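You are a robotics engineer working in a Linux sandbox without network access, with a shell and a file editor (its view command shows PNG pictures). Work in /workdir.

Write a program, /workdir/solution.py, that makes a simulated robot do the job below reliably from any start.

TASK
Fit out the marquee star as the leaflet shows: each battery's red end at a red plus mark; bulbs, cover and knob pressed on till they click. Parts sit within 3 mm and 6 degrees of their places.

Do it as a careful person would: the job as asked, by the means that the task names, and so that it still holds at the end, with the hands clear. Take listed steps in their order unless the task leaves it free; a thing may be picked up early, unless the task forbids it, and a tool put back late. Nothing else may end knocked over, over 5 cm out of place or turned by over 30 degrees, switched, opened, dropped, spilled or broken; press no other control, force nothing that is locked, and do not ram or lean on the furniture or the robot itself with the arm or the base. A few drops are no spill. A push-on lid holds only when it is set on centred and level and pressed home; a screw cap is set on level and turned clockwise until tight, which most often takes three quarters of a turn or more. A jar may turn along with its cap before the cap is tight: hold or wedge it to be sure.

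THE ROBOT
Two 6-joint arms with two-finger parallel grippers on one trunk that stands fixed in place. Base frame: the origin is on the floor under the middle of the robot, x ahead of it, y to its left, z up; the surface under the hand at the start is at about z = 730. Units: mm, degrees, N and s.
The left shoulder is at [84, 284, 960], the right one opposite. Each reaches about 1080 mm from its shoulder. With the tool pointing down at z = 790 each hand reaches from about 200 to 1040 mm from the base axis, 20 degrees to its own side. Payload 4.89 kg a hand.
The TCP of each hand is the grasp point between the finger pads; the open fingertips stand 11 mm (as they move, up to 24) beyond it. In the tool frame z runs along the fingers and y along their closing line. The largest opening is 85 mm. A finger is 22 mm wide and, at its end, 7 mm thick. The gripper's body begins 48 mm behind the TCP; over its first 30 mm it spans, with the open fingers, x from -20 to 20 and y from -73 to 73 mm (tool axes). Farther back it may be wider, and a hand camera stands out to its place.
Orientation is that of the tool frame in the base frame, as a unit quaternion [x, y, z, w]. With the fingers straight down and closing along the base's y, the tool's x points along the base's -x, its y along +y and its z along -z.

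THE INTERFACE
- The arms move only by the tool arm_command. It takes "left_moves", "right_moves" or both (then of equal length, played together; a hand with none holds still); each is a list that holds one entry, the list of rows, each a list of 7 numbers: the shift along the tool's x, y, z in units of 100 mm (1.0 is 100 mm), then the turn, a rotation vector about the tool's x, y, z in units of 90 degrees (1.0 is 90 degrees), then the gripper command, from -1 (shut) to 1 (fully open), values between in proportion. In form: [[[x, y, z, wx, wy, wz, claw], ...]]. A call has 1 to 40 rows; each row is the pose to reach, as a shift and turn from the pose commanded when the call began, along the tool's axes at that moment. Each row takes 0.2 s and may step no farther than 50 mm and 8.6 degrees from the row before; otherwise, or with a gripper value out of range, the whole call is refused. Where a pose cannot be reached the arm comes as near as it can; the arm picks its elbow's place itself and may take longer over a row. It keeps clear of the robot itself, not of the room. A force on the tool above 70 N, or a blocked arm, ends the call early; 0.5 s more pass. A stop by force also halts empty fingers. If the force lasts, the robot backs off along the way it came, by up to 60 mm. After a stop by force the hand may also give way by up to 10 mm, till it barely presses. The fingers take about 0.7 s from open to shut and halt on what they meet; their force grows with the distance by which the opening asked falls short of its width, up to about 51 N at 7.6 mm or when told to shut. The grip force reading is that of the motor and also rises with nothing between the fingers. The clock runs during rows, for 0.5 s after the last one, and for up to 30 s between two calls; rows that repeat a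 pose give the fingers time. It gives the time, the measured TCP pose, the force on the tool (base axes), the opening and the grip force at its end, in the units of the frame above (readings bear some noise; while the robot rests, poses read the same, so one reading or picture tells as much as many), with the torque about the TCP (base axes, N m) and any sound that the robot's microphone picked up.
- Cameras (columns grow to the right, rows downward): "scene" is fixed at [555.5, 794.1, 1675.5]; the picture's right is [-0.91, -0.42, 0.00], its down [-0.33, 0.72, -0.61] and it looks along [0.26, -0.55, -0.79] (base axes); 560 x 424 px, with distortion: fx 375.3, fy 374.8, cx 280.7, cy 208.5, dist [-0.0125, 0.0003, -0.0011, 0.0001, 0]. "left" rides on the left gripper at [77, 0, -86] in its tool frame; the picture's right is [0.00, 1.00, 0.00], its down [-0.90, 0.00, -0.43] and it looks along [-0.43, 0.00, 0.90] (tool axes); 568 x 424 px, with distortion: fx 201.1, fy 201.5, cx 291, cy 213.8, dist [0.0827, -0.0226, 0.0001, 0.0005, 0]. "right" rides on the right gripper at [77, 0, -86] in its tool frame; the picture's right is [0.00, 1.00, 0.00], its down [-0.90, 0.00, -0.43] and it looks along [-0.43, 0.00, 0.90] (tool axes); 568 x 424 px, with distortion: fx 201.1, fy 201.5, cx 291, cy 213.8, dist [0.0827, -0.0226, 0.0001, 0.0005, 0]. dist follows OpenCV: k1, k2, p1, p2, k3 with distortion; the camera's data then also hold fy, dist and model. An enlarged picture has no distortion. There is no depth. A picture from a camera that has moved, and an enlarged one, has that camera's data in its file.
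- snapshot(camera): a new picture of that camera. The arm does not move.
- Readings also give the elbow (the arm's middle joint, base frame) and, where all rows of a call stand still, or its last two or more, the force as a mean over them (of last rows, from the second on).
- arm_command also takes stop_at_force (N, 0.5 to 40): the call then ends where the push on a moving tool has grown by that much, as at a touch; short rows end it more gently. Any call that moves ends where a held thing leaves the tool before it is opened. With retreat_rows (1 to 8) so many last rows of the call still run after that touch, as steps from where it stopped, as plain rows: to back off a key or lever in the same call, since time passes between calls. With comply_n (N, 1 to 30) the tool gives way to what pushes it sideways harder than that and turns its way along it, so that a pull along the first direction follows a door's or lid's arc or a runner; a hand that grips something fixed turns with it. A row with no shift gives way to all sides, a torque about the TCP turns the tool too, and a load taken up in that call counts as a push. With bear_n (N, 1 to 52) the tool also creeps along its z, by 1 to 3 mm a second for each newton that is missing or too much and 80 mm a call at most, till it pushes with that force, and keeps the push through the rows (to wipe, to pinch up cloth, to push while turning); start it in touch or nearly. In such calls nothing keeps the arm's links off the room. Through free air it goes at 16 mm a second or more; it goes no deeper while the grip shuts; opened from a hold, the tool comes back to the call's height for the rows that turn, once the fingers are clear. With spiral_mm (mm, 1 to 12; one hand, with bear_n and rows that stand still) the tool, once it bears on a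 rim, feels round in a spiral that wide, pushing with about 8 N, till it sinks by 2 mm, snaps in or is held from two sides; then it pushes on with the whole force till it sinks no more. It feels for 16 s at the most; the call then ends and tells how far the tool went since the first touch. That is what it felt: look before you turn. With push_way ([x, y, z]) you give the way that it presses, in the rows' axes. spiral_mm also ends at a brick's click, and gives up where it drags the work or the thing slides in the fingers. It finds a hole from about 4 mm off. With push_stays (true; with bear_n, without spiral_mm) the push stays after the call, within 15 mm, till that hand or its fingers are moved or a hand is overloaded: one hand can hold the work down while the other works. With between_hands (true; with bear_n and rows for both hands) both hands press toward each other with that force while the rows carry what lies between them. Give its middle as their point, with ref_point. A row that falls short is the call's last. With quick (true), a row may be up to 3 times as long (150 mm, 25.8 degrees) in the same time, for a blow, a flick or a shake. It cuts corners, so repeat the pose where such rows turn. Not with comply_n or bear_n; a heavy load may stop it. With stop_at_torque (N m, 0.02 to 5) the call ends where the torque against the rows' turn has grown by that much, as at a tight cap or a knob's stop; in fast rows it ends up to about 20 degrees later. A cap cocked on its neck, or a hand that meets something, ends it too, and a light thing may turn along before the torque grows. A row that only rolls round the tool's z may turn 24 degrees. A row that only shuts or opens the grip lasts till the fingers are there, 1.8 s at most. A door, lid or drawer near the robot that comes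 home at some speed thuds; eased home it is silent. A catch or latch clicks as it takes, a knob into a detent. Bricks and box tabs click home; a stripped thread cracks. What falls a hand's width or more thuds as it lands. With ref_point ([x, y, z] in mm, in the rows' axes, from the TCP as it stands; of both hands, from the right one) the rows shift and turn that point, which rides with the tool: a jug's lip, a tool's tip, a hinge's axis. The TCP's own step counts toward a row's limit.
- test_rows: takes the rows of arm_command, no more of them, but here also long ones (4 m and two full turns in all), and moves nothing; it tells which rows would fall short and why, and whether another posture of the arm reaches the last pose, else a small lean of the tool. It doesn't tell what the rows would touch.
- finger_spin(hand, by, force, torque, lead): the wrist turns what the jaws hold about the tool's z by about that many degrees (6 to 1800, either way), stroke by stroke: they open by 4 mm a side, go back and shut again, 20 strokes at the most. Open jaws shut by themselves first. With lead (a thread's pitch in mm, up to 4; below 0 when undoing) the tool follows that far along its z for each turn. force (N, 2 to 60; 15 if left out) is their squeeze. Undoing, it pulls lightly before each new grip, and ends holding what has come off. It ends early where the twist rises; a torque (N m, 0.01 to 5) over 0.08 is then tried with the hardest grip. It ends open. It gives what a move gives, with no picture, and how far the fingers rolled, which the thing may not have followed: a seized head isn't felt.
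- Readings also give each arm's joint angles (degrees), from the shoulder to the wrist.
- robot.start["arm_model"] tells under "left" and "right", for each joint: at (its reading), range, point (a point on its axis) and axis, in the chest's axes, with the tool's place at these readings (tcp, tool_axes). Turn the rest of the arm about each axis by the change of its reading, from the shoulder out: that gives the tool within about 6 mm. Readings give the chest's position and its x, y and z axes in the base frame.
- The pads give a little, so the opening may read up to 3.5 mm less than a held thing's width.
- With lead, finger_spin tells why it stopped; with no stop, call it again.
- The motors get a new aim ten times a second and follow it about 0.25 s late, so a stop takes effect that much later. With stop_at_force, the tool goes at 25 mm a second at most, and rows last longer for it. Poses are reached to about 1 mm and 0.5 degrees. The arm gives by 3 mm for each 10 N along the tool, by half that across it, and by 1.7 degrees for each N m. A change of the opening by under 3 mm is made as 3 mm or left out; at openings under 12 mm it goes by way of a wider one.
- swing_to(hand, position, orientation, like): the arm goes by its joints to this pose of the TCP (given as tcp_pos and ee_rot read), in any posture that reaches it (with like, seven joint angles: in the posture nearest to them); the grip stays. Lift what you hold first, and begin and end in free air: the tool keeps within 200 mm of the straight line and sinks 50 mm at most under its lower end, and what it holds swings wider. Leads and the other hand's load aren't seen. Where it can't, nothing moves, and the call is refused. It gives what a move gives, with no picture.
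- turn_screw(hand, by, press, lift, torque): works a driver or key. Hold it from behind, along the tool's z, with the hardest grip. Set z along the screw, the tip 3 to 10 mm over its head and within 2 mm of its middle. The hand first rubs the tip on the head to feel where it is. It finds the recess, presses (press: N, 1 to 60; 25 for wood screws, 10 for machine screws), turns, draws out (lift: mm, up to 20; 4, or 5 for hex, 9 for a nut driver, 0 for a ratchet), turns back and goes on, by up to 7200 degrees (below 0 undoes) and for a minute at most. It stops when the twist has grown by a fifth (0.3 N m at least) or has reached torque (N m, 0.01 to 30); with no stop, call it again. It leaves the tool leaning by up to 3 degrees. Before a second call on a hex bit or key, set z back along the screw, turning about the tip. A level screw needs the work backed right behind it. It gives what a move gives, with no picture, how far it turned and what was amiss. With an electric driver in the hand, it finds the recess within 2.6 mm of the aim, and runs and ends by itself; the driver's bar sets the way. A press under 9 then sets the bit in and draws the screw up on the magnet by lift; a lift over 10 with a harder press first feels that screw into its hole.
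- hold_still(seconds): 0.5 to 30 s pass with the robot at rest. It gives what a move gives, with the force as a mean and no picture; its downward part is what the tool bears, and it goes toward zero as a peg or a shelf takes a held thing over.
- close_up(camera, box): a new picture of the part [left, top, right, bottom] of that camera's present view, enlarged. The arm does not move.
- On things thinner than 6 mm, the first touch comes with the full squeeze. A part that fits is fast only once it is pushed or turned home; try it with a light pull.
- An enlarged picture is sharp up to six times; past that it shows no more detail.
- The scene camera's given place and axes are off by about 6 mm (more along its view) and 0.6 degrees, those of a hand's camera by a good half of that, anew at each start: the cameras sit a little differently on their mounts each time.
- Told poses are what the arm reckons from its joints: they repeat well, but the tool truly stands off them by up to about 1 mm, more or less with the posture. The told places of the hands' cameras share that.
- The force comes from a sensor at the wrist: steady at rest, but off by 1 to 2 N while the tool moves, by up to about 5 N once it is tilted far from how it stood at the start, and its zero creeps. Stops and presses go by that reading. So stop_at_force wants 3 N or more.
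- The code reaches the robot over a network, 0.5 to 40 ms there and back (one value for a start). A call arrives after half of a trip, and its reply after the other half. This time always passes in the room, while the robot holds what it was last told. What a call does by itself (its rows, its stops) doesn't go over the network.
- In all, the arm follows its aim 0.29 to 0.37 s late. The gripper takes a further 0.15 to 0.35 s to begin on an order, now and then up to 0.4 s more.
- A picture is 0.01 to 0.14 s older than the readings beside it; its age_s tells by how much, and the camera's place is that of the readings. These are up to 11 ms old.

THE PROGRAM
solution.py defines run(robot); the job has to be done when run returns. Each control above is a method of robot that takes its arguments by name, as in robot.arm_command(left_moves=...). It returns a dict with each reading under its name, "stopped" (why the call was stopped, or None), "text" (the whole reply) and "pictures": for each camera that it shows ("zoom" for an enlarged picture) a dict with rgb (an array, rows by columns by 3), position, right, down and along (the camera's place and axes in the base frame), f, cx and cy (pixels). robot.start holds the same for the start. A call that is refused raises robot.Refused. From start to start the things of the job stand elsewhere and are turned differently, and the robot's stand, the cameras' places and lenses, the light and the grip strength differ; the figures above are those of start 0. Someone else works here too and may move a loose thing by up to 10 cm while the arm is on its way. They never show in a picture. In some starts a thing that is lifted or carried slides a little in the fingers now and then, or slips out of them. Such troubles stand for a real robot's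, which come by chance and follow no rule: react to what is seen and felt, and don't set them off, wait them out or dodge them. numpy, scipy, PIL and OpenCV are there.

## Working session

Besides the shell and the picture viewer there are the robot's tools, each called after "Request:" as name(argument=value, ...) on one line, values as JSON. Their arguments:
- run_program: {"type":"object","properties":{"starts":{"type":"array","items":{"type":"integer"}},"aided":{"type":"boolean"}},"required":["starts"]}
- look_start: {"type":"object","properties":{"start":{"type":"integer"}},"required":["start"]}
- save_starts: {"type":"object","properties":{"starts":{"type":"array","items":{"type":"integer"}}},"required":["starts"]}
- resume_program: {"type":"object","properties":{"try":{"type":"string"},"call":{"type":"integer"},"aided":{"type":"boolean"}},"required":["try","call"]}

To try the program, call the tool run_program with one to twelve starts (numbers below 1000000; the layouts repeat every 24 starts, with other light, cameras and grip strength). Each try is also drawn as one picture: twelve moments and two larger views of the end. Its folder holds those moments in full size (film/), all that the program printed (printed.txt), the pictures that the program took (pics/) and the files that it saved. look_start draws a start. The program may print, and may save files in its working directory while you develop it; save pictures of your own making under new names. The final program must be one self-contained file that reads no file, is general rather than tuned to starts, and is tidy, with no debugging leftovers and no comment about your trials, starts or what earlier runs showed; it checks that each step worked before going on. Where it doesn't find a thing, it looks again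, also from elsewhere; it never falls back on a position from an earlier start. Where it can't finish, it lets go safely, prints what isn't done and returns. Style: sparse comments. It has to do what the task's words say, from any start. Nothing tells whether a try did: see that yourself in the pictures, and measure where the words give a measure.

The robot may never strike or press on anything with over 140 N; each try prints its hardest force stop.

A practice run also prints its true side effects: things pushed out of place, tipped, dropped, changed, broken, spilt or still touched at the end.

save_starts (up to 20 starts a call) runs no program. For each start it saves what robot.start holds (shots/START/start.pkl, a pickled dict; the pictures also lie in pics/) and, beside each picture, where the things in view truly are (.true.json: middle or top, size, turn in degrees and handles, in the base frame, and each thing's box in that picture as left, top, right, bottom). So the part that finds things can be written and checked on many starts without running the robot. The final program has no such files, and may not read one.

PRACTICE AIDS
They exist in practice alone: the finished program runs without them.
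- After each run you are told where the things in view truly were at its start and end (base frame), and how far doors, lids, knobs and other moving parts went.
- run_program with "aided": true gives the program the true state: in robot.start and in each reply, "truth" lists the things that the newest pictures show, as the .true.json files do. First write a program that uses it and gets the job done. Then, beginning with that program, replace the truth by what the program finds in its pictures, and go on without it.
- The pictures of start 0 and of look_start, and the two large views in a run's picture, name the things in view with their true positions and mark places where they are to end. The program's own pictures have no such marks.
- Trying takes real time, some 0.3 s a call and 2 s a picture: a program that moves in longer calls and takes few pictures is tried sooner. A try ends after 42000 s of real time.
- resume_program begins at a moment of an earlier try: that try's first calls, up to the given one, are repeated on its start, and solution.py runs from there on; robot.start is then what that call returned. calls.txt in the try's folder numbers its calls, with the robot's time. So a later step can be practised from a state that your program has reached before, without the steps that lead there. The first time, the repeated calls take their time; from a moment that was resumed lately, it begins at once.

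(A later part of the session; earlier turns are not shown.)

```bash
cd /workdir && cat src/f_plan.py src/g_job.py
```

```text
# ---------------------------------------------------------------- seats and grips

# As on the leaflet: the middle, then each ring anticlockwise from the tip opposite the base.
BULB_PAINTS = ("yellow",) + 2 * ("red", "blue", "orange", "purple", "green")
SLOT_X = 11.5
GAP = 4.5
# How far above its seat a part is clear of it, and how far above it the part is let go.
ENTRY = {BULB: 12.5, BATTERY: 10.5, KNOB: 15.5, COVER: 10.5}
STANDOFF = {BULB: 2.8, BATTERY: 3.4, KNOB: 4.5, COVER: 3.2}
# Where round its seat a part is tried in turn, in the star's axes.
CROSS = np.array([(0, 0), (1, 0), (-1, 0), (0, 1), (0, -1)])
SEARCH = {BULB: 3 * CROSS, KNOB: 2 * CROSS, BATTERY: [(0, y) for y in (0, 1.2, -1.2, 2.4, -2.4)],
          COVER: 1.2 * np.vstack([CROSS, [(1, 1), (-1, -1), (1, -1), (-1, 1)]])}


class Seat:
    def __init__(self, name, sort, pose, socket=None):
        self.name, self.sort, self.kind, self.pose, self.socket = name, sort, sort[0], pose, socket
        self.done = False


def leaflet_steps(plus_sides):
    """The seats in the star's frame, step by step."""
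    bulbs = [Seat(f"{place} {paint} bulb", (BULB, (paint,)), Pose(at + (SOCKET_TOP + 2) * Z), k) for k, (at, paint, place) in
             enumerate(zip(SOCKETS, BULB_PAINTS, ["middle"] + ["inner"] * 5 + ["outer"] * 5))]
    batteries = [Seat(f"{place} battery", (BATTERY, ("blue", "red")),
                      Pose(BAY_AT + (x, -0.5 * side, BASE_TOP + 7), axes_from(side * Y, -Z)))
                 for place, x, side in zip(("far", "near"), (SLOT_X, -SLOT_X), plus_sides)]
    knob = Seat("knob", (KNOB, ("pink",)), Pose(SHAFT_AT + BASE_TOP * Z))
    cover = Seat("cover", (COVER, ("teal",)), Pose(BAY_AT + BASE_TOP * Z, turn(Z, 90)))
    return [bulbs[:1], bulbs[1:6], bulbs[6:], batteries, [knob, cover]]


def plus_sides(views, star):
    """Toward which side of the star the red plus mark lies in the far and in the near slot."""
    def redness(x, y):
        spots = star(box((x - 3, x + 3), (y - 3, y + 3), (BASE_TOP,)) + BAY_AT)
        pixels = [(view, view.project(spots).round().astype(int)) for view in views]
        return sum(view.colours.strength("red")[uv[:, 1], uv[:, 0]].mean() for view, uv in pixels if view.shows(uv).all())
    return [1 if redness(x, 19) > redness(x, -19) else -1 for x in (SLOT_X, -SLOT_X)]


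class Grip:
    """The tool's pose in a part's frame: tilted from the part's axis, with the fingertips depth mm past a point on it."""

    def __init__(self, width, height, tilt, depth, flip=False, cost=0.0, spin=0):
        R = leaning(spin, tilt) @ turn(Z, 180 * flip)
        self.tool = Pose(height * Z - (fingertip(width) - depth) * R[:, 2], R)
        self.width, self.cost = width, cost


def seating_grips(kind):
    """Grips in which a part can go into its seat."""
    if kind is BATTERY:
        return [Grip(14, 0, tilt, 2.6 - abs(tilt - 90) / 12, flip, abs(tilt - 90) / 4) for tilt in (90, 78, 102) for flip in (0, 1)]
    if kind is COVER:
        return [Grip(width, 10, tilt, 3 - tilt / 8, cost=cost + tilt / 8, spin=spin)
                for width, spin, cost in ((51, 0, 0), (69, 90, 1.5)) for tilt in (0, 15)]
    if kind is KNOB:
        return [Grip(22, 11, 35, 5), Grip(22, 11, 25, 5, cost=0.5), Grip(22, 5, 35, -1, cost=0.7)]
    return [Grip(27.5, 11, 35, 5), Grip(27.5, 11, 25, 5, cost=0.5)]


def moving_grips(kind):
    """Grips in which a part can be laid down elsewhere."""
    if kind not in (BULB, KNOB):
        return seating_grips(kind)
    width, low, deep = (27.5, 8, 4) if kind is BULB else (22, 12, -1)
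    across = [Grip(width, 9, tilt, depth - abs(tilt - 90) / 15, flip, (5.5 - depth) / 3 + abs(tilt - 90) / 50)
              for tilt in (90, 70, 110, 55, 125) for depth in (5.5, 3) for flip in (0, 1)]
    from_top = [Grip(width, 11, tilt, 5, cost=0.5) for tilt in (0, 20, 35)]
    return across + from_top + [Grip(width, low, 145, deep, flip, 1) for flip in (0, 1)]


def alike(kind, pose, step=12):
    """The poses in which a part looks the same."""
    if kind is COVER:
        return [pose, pose @ Pose(R=turn(Z, 180))]
    level = Pose(pose.p, axes_from(pose.z, -Z if abs(pose.z[2]) < 0.99 else X))
    return [level @ Pose(R=turn(Z, spin)) for spin in range(0, 360, step)]


def posture_cost(arm, pose):
    """Grows toward the ends of the arm's reach; None beyond them or with the fingers too flat."""
    if pose.z[2] > -0.4 or abs(pose.y[2]) > 0.45 or not arm.reaches(pose):
        return None
    sideways = abs(pose.z @ arm.wrist(pose.p, pose.z)[1])
    return (4 * abs(pose.y[2]) + max(0, 50 - arm.slack(pose)) / 30 + max(0, abs(arm.roll(pose)) - 120) / 60
            + 15 * max(0, sideways - 0.8))


def best_pose(arm, poses, opening, relief, enough=7):
    """The pose with the most room and the easiest posture: (cost, room, pose), or None."""
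    best = None
    for pose in poses:
        cost = posture_cost(arm, pose)
        if cost is not None and (best is None or cost - enough < best[0]):
            room = relief.room(arm_points(arm, pose, opening))
            cost -= min(room, enough) + min(room, 17) / 20
            if best is None or cost < best[0]:
                best = (cost, room, pose)
    return best


def seat_poses(seat, star):
    pose = star @ seat.pose
    return [pose] if seat.kind is BATTERY else alike(seat.kind, pose)


def seating(arm, seat, star, tool, width, relief):
    """The best tool pose for setting in a part that is held with the tool so placed in its frame."""
    poses = [(pose @ tool).shifted(STANDOFF[seat.kind] * Z) for pose in seat_poses(seat, star)]
    best = best_pose(arm, poses, width + 4, relief)
    return best if best and best[1] > -6 else None


def picking(arm, part, grip, relief):
    """The best tool pose for taking a part, other than those that have failed."""
    poses = [pose @ grip.tool for pose in alike(part.kind, part.pose)]
    poses = [pose for pose in poses if all(angle(pose.z, old.z) > 8 or 8 < angle(pose.y, old.y) < 172 for old in part.blocked)]
    return best_pose(arm, poses, min(85, grip.width + 2 * GAP), relief)


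def fingering(arm, point, relief):
    """A tool pose in which the shut fingertips rest on the point, or None."""
    least, best = np.inf, None
    for tilt, way in itertools.product((0, 15, 25, 35, 45), range(0, 360, 15)):
        R = leaning(way, tilt)
        pose = Pose(point - R @ (10 * (tilt > 0), 0, fingertip(0) - 0.4 * (tilt > 0)), R)
        option = best_pose(arm, [pose], 0, relief, enough=4)
        if option and option[1] > 2:
            cost = option[0] + tilt / 30 + angle(pose.y, arm.pose.y) / 100
            if cost < least:
                least, best = cost, pose
    return best


def squared(kind, held):
    """A part's pose in the tool's frame once the pads have squared it between them."""
    R = axes_from(held.z * (1, 0, 1), Z if kind is BATTERY else np.cross(Y, held.z))
    if kind is COVER:
        R = min((R @ turn(Z, spin) for spin in (0, 90, 180, 270)), key=lambda R: angle(R[:, 0], held.x))
    return Pose(held(kind.middle) * (1, 0, 1) - R @ kind.middle, R)


def resting(kind, spot, yaw, upright):
    """The pose of a part that rests on the ground at this spot."""
    if upright:
        return Pose(spot, turn(Z, yaw))
    R = axes_from(heading(yaw), -Z)
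    return Pose(spot + kind.body[:, 0].max() * Z - R @ kind.middle, R)


# ---------------------------------------------------------------- looking and moving about

class Bench:
    """What is known of the table, and the ways to learn more."""

    def __init__(self, robot):
        self.robot = robot
        self.arms = [Arm(robot, "left"), Arm(robot, "right")]
        self.desk = Desk()
        self.star, self.steps, self.parts, self.decoys = None, [], [], []
        self.busy = self.sought = None

    @property
    def seats(self):
        return [seat for step in self.steps for seat in step]

    def seated(self):
        return [seat for seat in self.seats if seat.done]

    def relief(self, without=None):
        bodies = [(self.star @ seat.pose)(seat.kind.body) for seat in self.seated() if seat.kind is not BATTERY]
        for part in self.parts + self.decoys:
            if part is not without and part.pose:
                bodies += [part.pose(piece) for piece in part.kind.pieces]
            elif part is not without:
                radius = {COVER: 38, BATTERY: 20}.get(part.kind, 16)
                bodies.append(lathe([(radius, -14), (radius, 8), (radius - 6, 18)], 12) + part.at)
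        return self.desk.relief(self.star, bodies)

    def parking(self, arm):
        return Pose([460, 1.2 * arm.shoulder[1], 1040], leaning(0, 0))

    def use(self, arm):
        """Sends the other arm out of the way."""
        if self.busy not in (None, arm):
            self.travel(self.busy, self.parking(self.busy))
        self.busy = arm

    def route(self, arm, goals):
        """Poses through the goals, raised so that hand and load pass over everything, or None."""
        relief = self.relief()
        load = arm.held(arm.part.kind.solid) if arm.part else np.zeros((0, 3))
        way = [arm.pose]
        for goal in goals:
            way += arm.between(way[-1], goal, 25)
        for k, pose in enumerate(way[1:-1], 1):
            inward = unit((arm.shoulder - pose.p) * (1, 1, 0))
            way[k] = arm.rolled(pose.p + 1.2 * max(0, 12 - arm.slack(pose)) * inward, pose.z, arm.roll(pose))
        points = [np.vstack([arm_points(arm, pose, arm.opening), pose(load)]) for pose in way]
        lifts = np.array([relief.lift(p) for p in points])
        lifts[[0, -1]] = np.where(lifts[[0, -1]] > 200, 0, lifts[[0, -1]])
        if lifts.max() > 200:
            return None
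        lifts = ndimage.maximum_filter1d(lifts, 3, mode="nearest")
        lifts = np.minimum(np.maximum.accumulate(lifts), np.maximum.accumulate(lifts[::-1])[::-1])
        way = [pose.shifted(lift * Z) for pose, lift in zip(way, lifts)]
        return way[int(lifts[0] < 1):] + (goals[-1:] if lifts[-1] else [])

    def travel(self, arm, goal):
        if self.star is None:
            way = [goal]
        else:
            clear = Pose([self.star.p[0] - 130, self.star.p[1] + arm.shoulder[1] / 2, TABLE + 110], leaning(0, 0))
            clear = arm.rolled(clear.p, clear.z, (arm.roll(arm.pose) + arm.roll(goal)) / 2)
            way = self.route(arm, [goal]) or self.route(arm, [clear, goal])
            if way is None:
                raise Trouble("no free way")
        if len(way) > 1 and goal.p[2] < TABLE + 90 and way[-2].p[2] > goal.p[2] + 6:
            arm.move(*way[:-1], rest=0)
            arm.move(goal, step=5, stop_at_force=12)
        else:
            arm.move(*way, rest=2)
        if np.linalg.norm(arm.pose.p - goal.p) > 8:
            raise Trouble("the arm fell short")
        if "leant on" in arm.reply["text"]:
            raise Trouble("the arm touched something")

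    def vantage(self, arm, point, sight, distance, offs=(-6, 8, 24), like=None, unlike=Z):
        """A free tool pose from which the camera sees the point about along the line of sight."""
        relief, like = self.relief(), like or arm.pose
        options = []
        for way, tilt, off in itertools.product(range(-180, 180, 30), range(-30, 51, 10), offs):
            pose = arm.aimed(point, distance, leaning(way, tilt), off)
            ray = point - pose(arm.mount.p)
            miss = angle(ray, sight)
            if miss < 70 and angle(ray, unlike) > 16:
                options.append((miss + angle(pose.x, like.x) / 12 + abs(tilt) / 10, len(options), pose))
        for _, _, pose in sorted(options):
            if arm.reaches(pose) and relief.lift(arm_points(arm, pose, 85)) == 0:
                return pose
        raise Trouble("no place to look from")

    def sight_star(self, view):
        """Looks for the star anywhere in a wide picture; tells whether it was found."""
        yaws = bearing(self.star.x) + np.arange(-32, 33, 4) if self.star else range(-180, 180, 4)
        for star in filter(None, (spot_star(view, yaws), self.star)):
            outlines = self.landmarks(view, star)
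            x = fit_outlines(outlines, lambda x: self.landmark_bodies(slid(star, x)), [20, 20, 1, 8], (9, 6, 3, 2))
            if is_certain(outlines) and (self.star or agreement(outlines[-1:]) > 0.4):
                self.star = slid(star, x)
                return True
        return False

    def find_star(self):
        for ahead in (-50, 50) if self.star else ():
            self.travel(self.busy, self.vantage(self.busy, self.star([ahead, 0, 20]), -Z, 250, offs=(10,)))
            if self.sight_star(self.busy.snapshot()):
                return
        for (x, y), arm in itertools.product(((700, 100), (780, -80), (780, 280), (620, 0)), self.arms):
            self.use(arm)
            self.travel(arm, Pose([x, y + arm.shoulder[1] / 6, 990], leaning(0, 10)))
            if self.sight_star(arm.snapshot()):
                return
        raise Trouble("the star was not found")

    def landmark_bodies(self, star):
        return star_bodies(star) + [(star @ seat.pose)(seat.kind.body) for seat in self.seated()]

    def landmarks(self, view, star, held=()):
        """Outlines of the empty sockets, the bay and the parts that are in place."""
        seated, first = self.seated(), len(SOCKETS) + 1
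        bodies = self.landmark_bodies(star)
        outlines = star_outlines(view, star, [seat.socket for seat in seated], any(seat.kind is COVER for seat in seated))
        for k, seat in enumerate(seated):
            if seat.kind is not BATTERY and view.shows(view.project(bodies[first + k].mean(0))):
                seen = (lambda spots, eye: over_rim(spots, eye, star)) if seat.kind is BULB else None
                outlines.append(part_outline(view, seat.sort, first + k, seen=seen))
        hidden = silhouette(view, held, 8)
        distance = [np.linalg.norm(body.mean(0) - view.pose.p) for body in bodies]
        for outline in outlines:
            nearer = [bodies[k] for k in range(first, len(bodies)) if distance[k] < distance[outline.body]]
            outline.hidden = outline.hidden | hidden | silhouette(view, nearer, 3)
        return outlines

    def track_star(self, view, held=()):
        """Fits the star's pose to a close view; tells whether it was found there."""
        star = Pose([*self.star.p[:2], TABLE], self.star.R)
        for reaches in ((4, 2, 1), (9, 6, 3, 1.5, 1)):
            outlines = self.landmarks(view, star, held)
            x = fit_outlines(outlines, lambda x: self.landmark_bodies(slid(star, x)), [10, 10, 0.5, 4], reaches)
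            if is_certain(outlines):
                self.star = slid(star, x)
                return True
        return False

    def circle_star(self, arm):
        """Close views of the star from several sides."""
        self.use(arm)
        middle, views = self.star([-45, 0, 20]), []
        ahead = bearing(middle - arm.shoulder)
        for way, tilt, off in ((0, 15, 22), (90, 10, 20), (0, 35, -3), (-90, 10, 20), (-150, -25, 5)):
            poses = (arm.aimed(middle, 240, turn(heading(ahead + 90), -more) @ leaning(ahead + way, tilt), off)
                     for more in (0, 10, 20, 30))
            pose = next((pose for pose in poses if arm.reaches(pose)), None)
            if pose:
                self.travel(arm, pose)
                views.append(arm.close_up(middle, 115))
        return views

    def calibrate(self, arm, first):
        """Learns how the hand's camera sits, and how the arm's readings differ from those of the first one."""
        for _ in range(4):
            views = self.circle_star(arm)
            star = calibrate(arm, views, self.star)
            if star:
                break
            self.find_star()
        else:
            raise Trouble(f"the {arm.side} camera could not be calibrated")
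        arm.white = white_of(views, star)
        self.steps = leaflet_steps(plus_sides(views, star))
        if first or np.linalg.norm(self.star.p - star.p) > 5:
            self.star = Pose([*star.p[:2], TABLE], star.R)
        arm.bias = self.star.p - star.p
        arm.read(arm.reply)

    def overview(self, arm, nudge=0):
        """Wide pictures of the arm's side of the table."""
        self.use(arm)
        arm.set_opening(85)
        side, views = np.sign(arm.shoulder[1]), []
        for ahead, out, tilt in ((-20, 70, 12), (0, 330, 18), (-130, 330 + 70 * (side > 0), 0)):
            pose = Pose([self.star.p[0] + ahead - 40 + nudge, self.star.p[1] + side * (out - nudge), TABLE + 250], leaning(0, tilt))
            while not arm.reaches(pose):
                pose = pose.shifted(-20 * X)
            self.travel(arm, pose)
            views.append(arm.snapshot())
        return views

    def is_seated(self, view, pixel, sort):
        """Whether this spot of paint belongs to a part that is in its place."""
        middles = [(self.star @ seat.pose)(seat.kind.middle) for seat in self.seated() if sort[1][0] in seat.sort[1]]
        return any(np.linalg.norm(np.cross(view.rays(pixel)[0], middle - view.pose.p)) < 17 for middle in middles)

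    def note(self, views, afresh=False):
        """Adds the parts that the views show to those that are known."""
        if afresh:
            self.parts = []
        for sort in SORTS:
            spots = [(view.on_level(uv, TABLE + 21)[0], -view.rays(uv)[0, 2], thickness)
                     for view in views for uv, thickness in spots_of(view, sort)
                     if self.desk.top[self.desk.index(view.on_level(uv, TABLE + 2)[0])] and not self.is_seated(view, uv, sort)]
            for at, steep, thickness in sorted(spots, key=lambda spot: -spot[1]):
                known = [(p.at, 30 / steep) for p in self.parts if p.sort == sort] + [(p.at, 25) for p in self.decoys if p.sort == sort]
                votes = [painted_at(view, sort, at) for view in views]
                if all(np.hypot(*(at - p)[:2]) > r for p, r in known) and votes.count(True) >= votes.count(False):
                    doubt = 3 * self.desk.clutter[self.desk.index(at)] + 4 * (steep < 0.65)
                    self.parts.append(Part(sort, at, -doubt - (sort[0] is BULB) * max(0, 13 - thickness)))

    def survey(self, nudge=0):
        arms = sorted(self.arms, key=lambda arm: arm is not self.busy)
        self.note([view for arm in arms for view in self.overview(arm, nudge)], afresh=True)

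    def prepare(self):
        self.find_star()
        wide = []
        for arm in sorted(self.arms, key=lambda arm: arm is not self.busy):
            self.calibrate(arm, first=not wide)
            wide += self.overview(arm)
        self.desk.learn(wide, self.star)
        self.note(wide)

    def nearest_arm(self, point):
        return min(self.arms, key=lambda arm: np.linalg.norm(point - arm.shoulder) - 60 * (arm is self.busy))

    def inspect(self, part):
        """Measures a part, and its neighbours, from two sides; tells whether it was there."""
        arm = self.nearest_arm(part.at)
        self.use(arm)
        arm.set_opening(85)
        radius = 85 if part.kind is COVER else 65
        ahead = unit((part.at - arm.shoulder) * (1, 1, 0))
        side = turn(Z, (0, 70, -70, 140)[part.failures % 4]) @ np.cross(ahead, Z)
        sight = turn(side, -15 * (part.failures > 0)) @ -Z
        self.travel(arm, self.vantage(arm, part.at, sight, 185, like=Pose(R=leaning(bearing(ahead), 0))))
        views = [arm.close_up(part.at, radius)]
        spots = [views[0].on_level(uv, part.at[2])[0] for uv, _ in spots_of(views[0], part.sort)
                 if not self.is_seated(views[0], uv, part.sort)]
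        if not spots:
            self.parts.remove(part)
            self.note([arm.snapshot()])
            for other in self.parts:
                if other.sort == part.sort and np.linalg.norm(other.at - part.at) < 25:
                    other.failures = part.failures + 1
            return False
        spot = min(spots, key=lambda spot: np.linalg.norm(spot - part.at))
        if np.linalg.norm(spot - part.at) > 22:
            part.at, part.pose = spot, None
            views = [arm.close_up(part.at, radius)]
        first = unit(part.at - views[0].pose.p)
        self.travel(arm, self.vantage(arm, part.at, turn(side, 32) @ first, 185, unlike=first))
        views.append(arm.close_up(part.at, radius))
        self.desk.revise(views)
        found = self.measured(views)
        same = min((p for p in found if p.sort == part.sort), key=lambda p: np.linalg.norm(p.at - part.at), default=None)

        def stays(p):
            return (any(painted_at(view, p.sort, p.at) is not False for view in views)
                    and all(np.hypot(*(p.at - q.at)[:2]) > (30 if p.sort == q.sort else 18) for q in found))

        self.decoys = list(filter(stays, self.decoys + ([] if same else [part])))
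        self.parts = [p for p in self.parts if p is not part and stays(p)] + [part if p is same else p for p in found]
        if same is None:
            part.failures += 1
            return False
        part.put(same.pose)
        if part.kind is KNOB:
            self.orient_knob(arm, part, views)
        if part.kind is COVER and part.pose.z[2] < 0:
            part.put(part.pose @ Pose(2 * COVER.middle, turn(X, 180)))
        return True

    def measured(self, views):
        """The loose parts that both views show whole, with their poses."""
        taken, found = [(self.star @ seat.pose)(seat.kind.middle) for seat in self.seated()], []
        for part in parts_in(views):
            whole = all(view.shows(view.project(part.at + (40 if part.kind is COVER else 17) * BALL)).all() for view in views)
            if whole and all(np.linalg.norm(part.at - at) > 12 for at in taken):
                pose = measure(views, part.sort, part.at)
                if pose and all(np.linalg.norm(pose(part.kind.middle) - at) > 11 for at in taken):
                    part.put(pose)
                    self.desk.explain(part.at)
                    found.append(part)
                    taken.append(part.at)
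        return found

    def orient_knob(self, arm, part, views):
        """Finds out at which end the knob's hole is."""
        seen = [hole_shown(view, part.pose) for view in views]
        for axis in sorted((part.pose.z, -part.pose.z), key=lambda axis: -axis @ (part.at - arm.shoulder)):
            if not any(end for _, end in seen):
                self.travel(arm, self.vantage(arm, part.at, unit(axis - 0.9 * Z), 170))
                seen = [hole_shown(arm.close_up(part.at, 30), part.pose)]
        hole, end = next(((hole, end) for hole, end in seen[::-1] if end), (None, 0))
        if not end:
            raise Trouble("the knob's ends were not seen")
        if hole == (end > 0):
            part.put(part.pose @ Pose(2 * KNOB.middle, turn(X, 180)))

    def find(self, sort):
        """A freshly measured part of this sort."""
        nudges = [0, -70, 60]
        for _ in range(14):
            parts = [part for part in self.parts if part.sort == sort]
            if parts:
                self.sought = max(parts, key=lambda p: p.rating - p.failures - np.linalg.norm(p.at - self.star.p) / 200)
                if self.inspect(self.sought):
                    return self.sought
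            elif nudges:
                self.survey(nudges.pop(0))
                self.parts += [p for p in self.decoys if p.sort == sort and p.failures < 4]
                self.decoys = [p for p in self.decoys if p not in self.parts]
        raise NotFound("no such part was found")
```

```bash
cd /workdir && cat src/h_job.py src/dev.py
```

```text
# ---------------------------------------------------------------- the job

class Job(Bench):
    def useful_grips(self, seat, relief):
        """The arms and grips that can fill the seat, the cheapest first."""
        options = [(arm, grip, seating(arm, seat, self.star, grip.tool, grip.width, relief))
                   for arm in self.arms for grip in seating_grips(seat.kind)]
        options = sorted(((best[0] + grip.cost, arm, grip) for arm, grip, best in options if best), key=lambda option: option[0])
        if not options:
            raise OutOfReach("its place is out of reach")
        return [(cost - options[0][0], arm, grip) for cost, arm, grip in options]

    def choose_pick(self, part, seat):
        """The arm, grip and tool pose to take a part with, and whether it can go straight to its seat; or None."""
        relief = self.relief(without=part)
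        options = [(cost, arm, grip, True) for cost, arm, grip in self.useful_grips(seat, relief)]
        options += [(3.5 + 2 * part.moves + grip.cost, arm, grip, False) for arm in self.arms for grip in moving_grips(part.kind)]
        least, best = np.inf, None
        for cost, arm, grip, direct in options:
            cost += 0.5 * (arm is not self.busy)
            pick = cost - 8 < least and picking(arm, part, grip, relief)
            if pick and pick[1] > -2 and cost + pick[0] < least:
                least, best = cost + pick[0], (arm, grip, pick[2], direct)
        return best

    def touch(self, arm, part, point):
        """Brings the shut fingertips down on this point of a part; tells how far above it they met something, or None."""
        pose = fingering(arm, point, self.relief(without=part))
        if pose is None:
            raise Trouble("the fingertips cannot get at it")
        arm.set_opening(0)
        self.travel(arm, pose.shifted(22 * Z))
        arm.move(pose.shifted(10 * Z), rest=0)
        if not arm.go(pose.shifted(-6 * Z), step=2, stop_at_force=4):
            return arm.pose.p[2] - pose.p[2]

    def drag(self, part):
        """Draws a hemmed-in part toward free ground under the shut fingertips."""
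        relief, solid = self.relief(without=part), part.pose(part.kind.solid)
        sides = solid[solid[:, 2] > solid[:, 2].min() + 6]
        inland = ndimage.distance_transform_edt(self.desk.top) * self.desk.cell
        arm = self.nearest_arm(part.at)

        def promise(way):
            room = sum(np.clip(relief.room(sides + s * way), -5, 17) for s in (6, 14, 22, 30))
            return room + min(inland[self.desk.index(part.at + 40 * way)], 60) + 5 * way @ unit(arm.shoulder - part.at)

        way = max((heading(degrees) for degrees in range(0, 360, 15)), key=promise)
        self.use(arm)
        if self.touch(arm, part, np.append(part.at[:2], solid[:, 2].max())) is not None:
            arm.bear(4, [arm.pose.shifted(s * way) for s in range(0, 27, 2)])
        arm.rise(40)
        part.at, part.pose, part.blocked = part.at + 18 * way, None, []

    def draw_star(self):
        """Hooks the shut fingertips behind the base and draws a star that was pushed back a little nearer."""
        way = -30 * self.star.x
        if self.desk.top[self.desk.index(self.star(BASE) + 2 * way)].all():
            arm = self.nearest_arm(self.star.p)
            self.use(arm)
            if self.touch(arm, None, self.star([-94, 0, 12])) is None:
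                arm.go(arm.pose.shifted(1.15 * way), step=3, stop_at_force=30)
                arm.go(arm.pose.shifted(-0.15 * way), step=3)
            arm.rise(50)
            self.find_star()

    def pick(self, arm, part, grip, tool):
        self.use(arm)
        arm.set_opening(grip.width + 2 * GAP)
        part.blocked.append(tool)
        self.travel(arm, tool.shifted(34 * Z))
        view = arm.close_up(part.at, 55 if part.kind is COVER else 36)
        pose, agreed = refine([view], part.sort, part.pose, [1.5, 1.5, 0.4, 1, 1, 2])
        shift = pose(part.kind.middle) - part.at
        if agreed < 0.5 or np.linalg.norm(shift) > 4:
            raise Trouble("it is not where it was")
        tool = tool.shifted(shift)
        part.put(part.pose.shifted(shift))
        arm.move(tool.shifted(32 * Z))
        if not arm.go(tool, step=5, stop_at_force=6) and np.linalg.norm(arm.pose.p - tool.p) > 1.5:
            raise Trouble("the fingers met something")
        held = squared(part.kind, arm.pose.inv() @ part.pose)
        arm.grip(0 if grip.width < 20 else grip.width - 9)
        if not grip.width - 5 < arm.opening < grip.width + 3:
            arm.grip(grip.width + 2 * GAP)
            raise Trouble("the grip missed")
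        self.parts.remove(part)
        arm.part, arm.held, arm.width, part.blocked = part, held, grip.width, []
        arm.move(arm.pose.shifted(25 * Z), step=8)

    def check_hold(self, arm):
        """Measures how the part sits in the fingers; tells whether that worked."""
        if not arm.holds():
            raise Trouble("it slipped out")
        part, kind = arm.part, arm.part.kind
        view = arm.close_up((arm.pose @ arm.held)(kind.middle), 48 if kind is COVER else 32)
        mask, tool = view.colours.mask(part.paints), view.tool
        about, back = arm.held @ Pose(kind.middle), Pose(-kind.middle)

        def body(x):
            return (tool @ nudged(about, x) @ back)(kind.body)

        def fitted(start, spread):
            outline = part_outline(view, part.sort)
            x = fit_outlines([outline], lambda x: [body(x)], spread, (3, 1.5, 1, 0.6), start=start)
            return x, agreement([outline])

        x, agreed = fitted(None, [1.2, 0.3, 1.2, 0.3, 3, 0.3])
        if agreed < 0.85 or np.linalg.norm(x[:3]) > 1.5 or abs(x[4]) > 3:
            slides = [np.array([dx, 0, dz, 0, pitch, 0.0])
                      for dx in (-8, -4, 0, 4, 8) for dz in (-4, 0, 4, 8) for pitch in range(-30, 31, 10)]
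            slides.sort(key=lambda slide: -overlap(view, mask, body(slide)))
            fits = [fitted(start, [8, 0.3, 8, 0.3, 30, 0.3]) for start in [x] + slides[:2]]
            x, agreed = max([(x, agreed + 0.03)] + fits, key=lambda fit: fit[1])
        if agreed > 0.5:
            arm.held = nudged(about, x) @ back
        return agreed > 0.5

    def release(self, arm, gap):
        arm.grip(max(arm.opening + 3.5, arm.width + 2 * gap))
        arm.part.put(arm.pose @ arm.held)
        self.parts.append(arm.part)
        arm.part = None
        arm.go(arm.pose.shifted(8 * Z), arm.pose.shifted(33 * Z), step=6, rest=0)

    def free_spots(self, arm, relief):
        """Bare, level spots on the table, each with its cost, the cheapest first."""
        desk = self.desk
        flat = (relief.heights[0] == TABLE + BOARD_TOP * desk.boards) & grown(grown(desk.bare, 1), -1)
        flat &= grown(desk.boards, -2) | ~grown(desk.boards, 2)
        free = ndimage.distance_transform_edt(flat) * desk.cell - {COVER: 22, BATTERY: 8}.get(arm.part.kind, 0)
        inland = ndimage.distance_transform_edt(desk.top) * desk.cell
        cost = (np.maximum(0, 45 - free) * 8 + np.maximum(0, 110 - inland) * 4 + np.linalg.norm(desk.xy - arm.pose.p[:2], axis=2) / 2
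                + np.abs(desk.xy[..., 1] - self.star.p[1]) / 3 + desk.xy[..., 0] / 4) / 100
        cost, spots = np.where((free > 24) & (inland > 45), cost, np.inf)[::8, ::8].ravel(), desk.xy[::8, ::8].reshape(-1, 2)
        return [(cost[k], np.append(spots[k], desk.ground(spots[k]))) for k in np.argsort(cost)[:250] if np.isfinite(cost[k])]

    def choose_rest(self, arm, seat):
        """The tool pose for laying the held part down, if possible so that it can be taken from there to its seat."""
        kind, relief, tool = arm.part.kind, self.relief(), arm.held.inv()
        useful = self.useful_grips(seat, relief)[:4] if seat else []
        stances = {COVER: (True,), KNOB: (True, False)}.get(kind, (False,))
        least, best = np.inf, None
        for base, spot in self.free_spots(arm, relief):
            if base - 16 > least:
                break
            for yaw, upright in itertools.product(range(0, 360, 20), stances):
                rest = resting(kind, spot, yaw, upright)
                drop = best_pose(arm, [rest @ tool, rest @ Pose(R=turn(Z, 180)) @ tool], arm.width + 8, relief)
                if drop and drop[1] > 0:
                    takes = [(best_pose(other, [rest @ grip.tool], grip.width + 2 * GAP, relief), extra + 0.5 * (other is not arm))
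                             for extra, other, grip in useful]
                    cost = base + drop[0] + min((take[0] + extra for take, extra in takes if take and take[1] > 2), default=5 if seat else -8)
                    if cost < least:
                        least, best = cost, drop[2]
        if best is None:
            spots = self.free_spots(arm, relief)
            points = np.vstack([arm.held(kind.solid), hand_points(round(arm.width))]) @ arm.pose.R.T
            poses = (Pose(spot - points[:, 2].min() * Z, arm.pose.R) for _, spot in spots)
            best = next(filter(arm.reaches, poses), None)
        if best is None:
            raise Trouble("there is no spot to lay it down")
        return best

    def lay_down(self, arm, seat=None):
        goal = self.choose_rest(arm, seat)
        self.travel(arm, goal.shifted(24 * Z))
        sure = self.check_hold(arm)
        solid = (goal @ arm.held)(arm.part.kind.solid)
        goal = goal.shifted((self.desk.ground(solid.mean(0)) - solid[:, 2].min()) * Z)
        if not sure or arm.go(goal.shifted(6 * Z), step=5, rest=0, stop_at_force=5):
            arm.go(goal.shifted(-5 * Z), step=1.5, stop_at_force=3)
        arm.part.rating, arm.part.moves = max(arm.part.rating, 0) + 2, arm.part.moves + 1
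        self.release(arm, 4)

    def set_in(self, arm, seat):
        """Brings the held part to its seat and lets go of it there; tells whether it went in."""
        kind = seat.kind
        for search in 2 * [SEARCH[kind][:1]] + 3 * [SEARCH[kind]]:
            best = seating(arm, seat, self.star, arm.held.inv(), arm.width, self.relief())
            if best is None:
                return False
            planned = best[2].shifted(-STANDOFF[kind] * Z)
            place = self.star.inv() @ planned @ arm.held
            lookout = planned.shifted(48 * Z)
            aside = lookout.shifted(-(35 if kind is COVER else 15) * unit(lookout.x * (1, 1, 0)))
            self.travel(arm, aside if arm.reaches(aside) else lookout)
            if not self.check_hold(arm):
                return False
            if not self.track_star(arm.close_up(self.star(seat.pose.p), 75), [(arm.pose @ arm.held)(p) for p in kind.pieces]):
                self.find_star()
                continue
            home = self.star @ place @ arm.held.inv()
            if angle(home.z, planned.z) > 5 or np.linalg.norm(home.p - planned.p) > 6:
                continue
            arm.move(home.shifted(40 * Z), home.shifted((ENTRY[kind] + 3) * Z), step=10)
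            for miss in search:
                aim = home.shifted(self.star.R @ (*miss, 0))
                arm.move(aim.shifted(ENTRY[kind] * Z), step=3, rest=2)
                arm.go(aim.shifted((STANDOFF[kind] - 0.5) * Z), step=1.5, rest=2, stop_at_force=6)
                if not arm.holds():
                    raise Trouble("it slipped out")
                if arm.pose.p[2] - home.p[2] < STANDOFF[kind] + 2:
                    self.release(arm, 2)
                    return True
                arm.move(arm.pose.shifted(4 * Z), rest=0)
            arm.move(arm.pose.shifted(20 * Z), step=10, rest=0)
        return False

    def press(self, arm, part, seat):
        """Presses a part home with the shut fingertips, and makes sure of its height and of the click."""
        top = self.star(seat.pose.p * (1, 1, 0) + seat.pose(seat.kind.body)[:, 2].max() * Z)
        height = self.touch(arm, part, top)
        if height is None or not -2.5 < height < 4.5:
            raise Trouble("it does not sit on its place")
        for force in (8,) if seat.kind is BATTERY else (24, 36, 50):
            before = arm.pose.p[2]
            arm.bear(force, [arm.pose] * 6)
            height += arm.pose.p[2] - before
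            if height < 2.5 if seat.kind is BATTERY else any(hand.clicked for hand in self.arms):
                seat.done = True
                self.parts.remove(part)
                return arm.rise(40)
        raise Trouble("it did not go home")

    def on_seat(self, part, seat):
        place = self.star @ seat.pose
        square = seat.kind is not COVER or abs(part.pose.x @ place.x) > 0.995
        return np.linalg.norm(part.pose.p - place.p) < 3.5 and angle(part.pose.z, place.z) < 12 and square

    def advance(self, seat):
        """Takes a part one stage nearer to the seat."""
        part = self.find(seat.sort)
        if self.on_seat(part, seat) and part.failures % 3:
            return self.press(self.busy, part, seat)
        choice = self.choose_pick(part, seat)
        if choice is None or len(part.blocked) > 3:
            return self.drag(part)
        arm, grip, tool, direct = choice
        self.pick(arm, part, grip, tool)
        if direct and self.set_in(arm, seat):
            self.press(arm, part, seat)
        else:
            self.lay_down(arm, seat)

    def recover(self):
        """Gets the working hand empty and into free air."""
        arm = self.busy
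        if arm.part:
            arm.command([arm.pose] * 3)
        if arm.part and not arm.holds():
            part, arm.part = arm.part, None
            part.at, part.pose, part.rating = np.append((arm.pose @ arm.held).p[:2], TABLE + 21), None, 2
            self.parts.append(part)
        arm.rise(40)
        if arm.part:
            self.lay_down(arm)

    def fill(self, seat):
        for arm in self.arms:
            arm.clicked = False
        for _ in range(10):
            try:
                if self.busy.part:
                    self.recover()
                self.advance(seat)
            except (Trouble, self.robot.Refused) as trouble:
                print(f"{seat.name}: {trouble}")
                self.mend(trouble)
                if isinstance(trouble, NotFound):
                    return
            if seat.done:
                return

    def mend(self, trouble):
        if self.sought:
            self.sought.failures += 1
        try:
            self.recover()
            self.find_star()
            if isinstance(trouble, OutOfReach):
                self.draw_star()
        except (Trouble, self.robot.Refused) as trouble:
            print(f"while recovering: {trouble}")

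    def review(self):
        """Looks whether every part that can be seen is still in its place."""
        arm = self.busy
        arm.set_opening(85)
        self.find_star()
        middle = self.star([-20, 0, 30])
        self.travel(arm, self.vantage(arm, middle, -Z, 300, offs=(16,)))
        view = arm.close_up(middle, 170)
        for seat in self.seated():
            if seat.kind is not BATTERY:
                patch = silhouette(view, [(self.star @ seat.pose)(lathe([(7, seat.kind.body[:, 2].max() - 3)]))]) & view.colours.free
                seat.done = not patch.any() or view.colours.mask(seat.sort[1])[patch].mean() > 0.3

    def work(self):
        self.prepare()
        for _ in range(2):
            for step in self.steps:
                for seat in 2 * step:
                    if not seat.done:
                        self.fill(seat)
                if not all(seat.done for seat in step):
                    return
            self.review()
            if len(self.seated()) == len(self.seats):
                return

    def withdraw(self):
        """Puts down what the hand still holds and takes it away from the table."""
        for act in (self.recover, self.recover, lambda: self.travel(self.busy, self.parking(self.busy))):
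            try:
                act()
            except (Trouble, self.robot.Refused) as trouble:
                print(f"while withdrawing: {trouble}")


def run(robot):
    job = Job(robot)
    try:
        job.work()
    except (Trouble, robot.Refused) as trouble:
        print(f"stopped: {trouble}")
    finally:
        job.withdraw()
    missing = [seat.name for seat in job.seats if not seat.done] if job.steps else ["everything"]
    print("not done: " + ", ".join(missing) if missing else "The star is fitted out.")


import pickle as _pk, traceback as _tb, sys as _sys, time as _time, io as _io, zlib as _zl, os as _os, glob as _gl
np.set_printoptions(precision=2, suppress=True, linewidth=200)
_F = open('log.txt', 'w') if 'runs' in _os.getcwd() else _sys.stdout
_print = print
def log(*a): _print(*a, file=_F, flush=True)
def print(*a): log('  !!', '[%d v%d]' % (_N[0], len(_LOG)), *a); _print(str(a[0])[:90])
_LOG, _N, _JOB, _STATES = [], [0], [], {}
def keep(tag, v, **kw):
    _LOG.append(dict(tag=tag, png=cv2.imencode('.jpg', v.rgb, [cv2.IMWRITE_JPEG_QUALITY, 95, cv2.IMWRITE_JPEG_SAMPLING_FACTOR, cv2.IMWRITE_JPEG_SAMPLING_FACTOR_444])[1], told=(v.told.p, v.told.R), f=v.f, c=v.c, dist=v.dist, side=v.arm.side,
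                     opening=v.opening, mount=(v.arm.mount.p, v.arm.mount.R), white=v.arm.white, call=_N[0], bias=v.arm.bias,
                     corr=(v.arm.correction.p, v.arm.correction.R), **kw))
    return v
class _Robot:
    def __init__(s, r): s._r, s.start, s.Refused, s.truth = r, r.start, r.Refused, r.start.get('truth')
    def __getattr__(s, n):
        def f(**kw):
            _N[0] += 1
            out = getattr(s._r, n)(**kw)
            s.truth = out.get('truth') or s.truth
            s.t = out.get('t') or s.__dict__.get('t')
            if n == 'arm_command':
                extra = [l[:230].replace("the force on the tool changed by as much as was asked; the commanded pose now lies on the row's line, as far along as the tool got", 'touch') for l in out['text'].split('\n') if l and not l.startswith(('t:', 'left_', 'right_', 'chest', 'left joints', 'right joints', 'truth'))]
                fr = _sys._getframe(1); arm = fr.f_locals['self']
                while fr.f_code.co_name in ('command', 'go', 'grip', 'move', 'rise', 'bear', 'travel'): fr = fr.f_back
                name, L = fr.f_code.co_name, fr.f_locals
                p = np.array(out[arm.side + '_tcp_pos']) + arm.bias + arm.skew; F = np.array(out[arm.side + '_wrist_force'])
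                ref = {'set_in': 'home', 'pick': 'tool', 'touch': 'pose', 'lay_down': 'goal'}.get(name)
                if 'stop_at_force' in kw and ref: log('    [%d] %s %s F%s %s' % (_N[0], name, np.round(p - L[ref].p, 1), F, [e for e in extra if not e.endswith('touch')] or ''))
                elif 'bear_n' in kw: log('    [%d] bear %s h %.1f F%s %s' % (_N[0], kw['bear_n'], L.get('height', 0) - (L.get('before', p[2]) - p[2]), F, extra or ''))
                elif extra or out['stopped']: log('    [%d] t=%.0f %s %s' % (_N[0], out['t'], name, extra))
            return out
        return f
def _wrap(name):
    old = getattr(Arm, name)
    def f(self, *a, **k):
        p0 = self.pose; v = old(self, *a, **k); j = _JOB[0]
        return keep(_sys._getframe(1).f_code.co_name, v, args=a, truth=self.robot.truth, star=j.star and (j.star.p, j.star.R), done=[s.name for s in j.seated()])
    setattr(Arm, name, f)
_wrap('snapshot'); _wrap('close_up')
_G = globals()
class _P(_pk.Pickler):
    def persistent_id(s, o):
        if isinstance(o, _Robot): return 'robot'
        if isinstance(o, type) and _G.get(o.__name__) is o and o.__name__ != 'Rotation': return o.__name__
        if isinstance(o, Kind): return o.name.upper()
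def dump_job(job):
    b = _io.BytesIO(); xy, job.desk.xy = job.desk.xy, None
    for arm in job.arms: arm.reply = {k: v for k, v in arm.reply.items() if k != 'pictures'}; arm.lens.shades = None; arm.lens.rgb = arm.lens.rgb * 0
    _P(b).dump(job); job.desk.xy = xy
    return _zl.compress(b.getvalue(), 1)
def load_job(data, robot):
    class _U(_pk.Unpickler):
        def persistent_load(s, n): return robot if n == 'robot' else _G[n]
    job = _U(_io.BytesIO(_zl.decompress(data))).load(); job.desk.xy = Desk().xy
    return job
_init = Job.__init__
def _ji(self, robot):
    _JOB.append(self); _init(self, robot)
Job.__init__ = _ji
def checkpoint(self, name):
    log('== %s [call %d, view %d]' % (name, _N[0], len(_LOG))); _STATES[_N[0]] = dump_job(self)
_fill = Job.fill
def _jf(self, seat):
    checkpoint(self, seat.name); return _fill(self, seat)
Job.fill = _jf
def _after(name, f):
    old = getattr(Job, name)
    def g(self, *a, **k):
        box = {}
        def prof(fr, ev, arg):
            if ev == 'return' and fr.f_code is old.__code__: box.update(fr.f_locals)
            return prof if fr.f_code is old.__code__ else None
        def tr(fr, ev, arg):
            if fr.f_code is old.__code__: fr.f_trace_lines = False; return prof
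        prev = _sys.gettrace(); _sys.settrace(tr); r = None
        try: r = old(self, *a, **k); return r
        finally:
            _sys.settrace(prev)
            try: log('  %s v%d' % (name, len(_LOG)), *f(self, box, r))
            except Exception as e: log('  %s ?' % name, repr(e)[:50])
    setattr(Job, name, g)
R1 = lambda v: np.round(v, 1)
_after('check_hold', lambda s, L, r: (R1(L['x']), R1(L['agreed'] * 100), L['arm'].opening))
_after('choose_pick', lambda s, L, r: (L['part'].at.round(), L['part'].pose.z, r and (r[0].side, r[3], r[2].z, R1(L['least']), R1(L['relief'].room(arm_points(r[0], r[2], r[1].width + 9))))))
_after('pick', lambda s, L, r: (R1(L['shift']), R1(L['agreed'] * 100), L['arm'].opening))
_after('track_star', lambda s, L, r: (R1(L['x']), R1(agreement(L['outlines']) * 100), sum(o.agreed for o in L['outlines'])))
_after('choose_rest', lambda s, L, r: (r.p.round(), r.z, R1(L['least'])))
_after('sight_star', lambda s, L, r: (r, R1(L['x']), R1(agreement(L['outlines']) * 100), s.star.p, bearing(s.star.x)))
_after('drag', lambda s, L, r: (L['way'],))
_after('calibrate', lambda s, L, r: (L['arm'].side, L['_'], L['arm'].bias, L['arm'].white, len(L['views'])))
_insp = Job.inspect
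def _ins(self, part):
    at = part.at.round(); r = _insp(self, part)
    if not r: log('  inspect v%d FAILED' % len(_LOG), part.paints, at)
    return r
Job.inspect = _ins
_adv = Job.advance
def _ja(self, seat):
    _STATES[_N[0]] = dump_job(self); return _adv(self, seat)
Job.advance = _ja
_run = run
def run(robot):
    t = _time.time()
    r = _Robot(robot)
    try:
        if robot.start['t'] > 1:
            name, call = open('/workdir/resume.txt').read().split()
            _N[0] = int(call)
            job = load_job(_pk.load(open(_gl.glob('/workdir/runs/%s*/states.pkl' % name)[0], 'rb'))[int(call)], r)
            _JOB.append(job); Job.prepare = lambda self: None
            Job.__init__ = lambda self, robot: (self.__dict__.update(job.__dict__), _JOB.__setitem__(0, self)) and None
        _run(r)
    except Exception: log(_tb.format_exc()); _print(_tb.format_exc()[-500:])
    finally:
        print('real %d cpu %d views %d' % (_time.time() - t, _time.process_time(), len(_LOG)))
        _pk.dump(_LOG, open('views.pkl', 'wb')); _pk.dump(_STATES, open('states.pkl', 'wb'))
```

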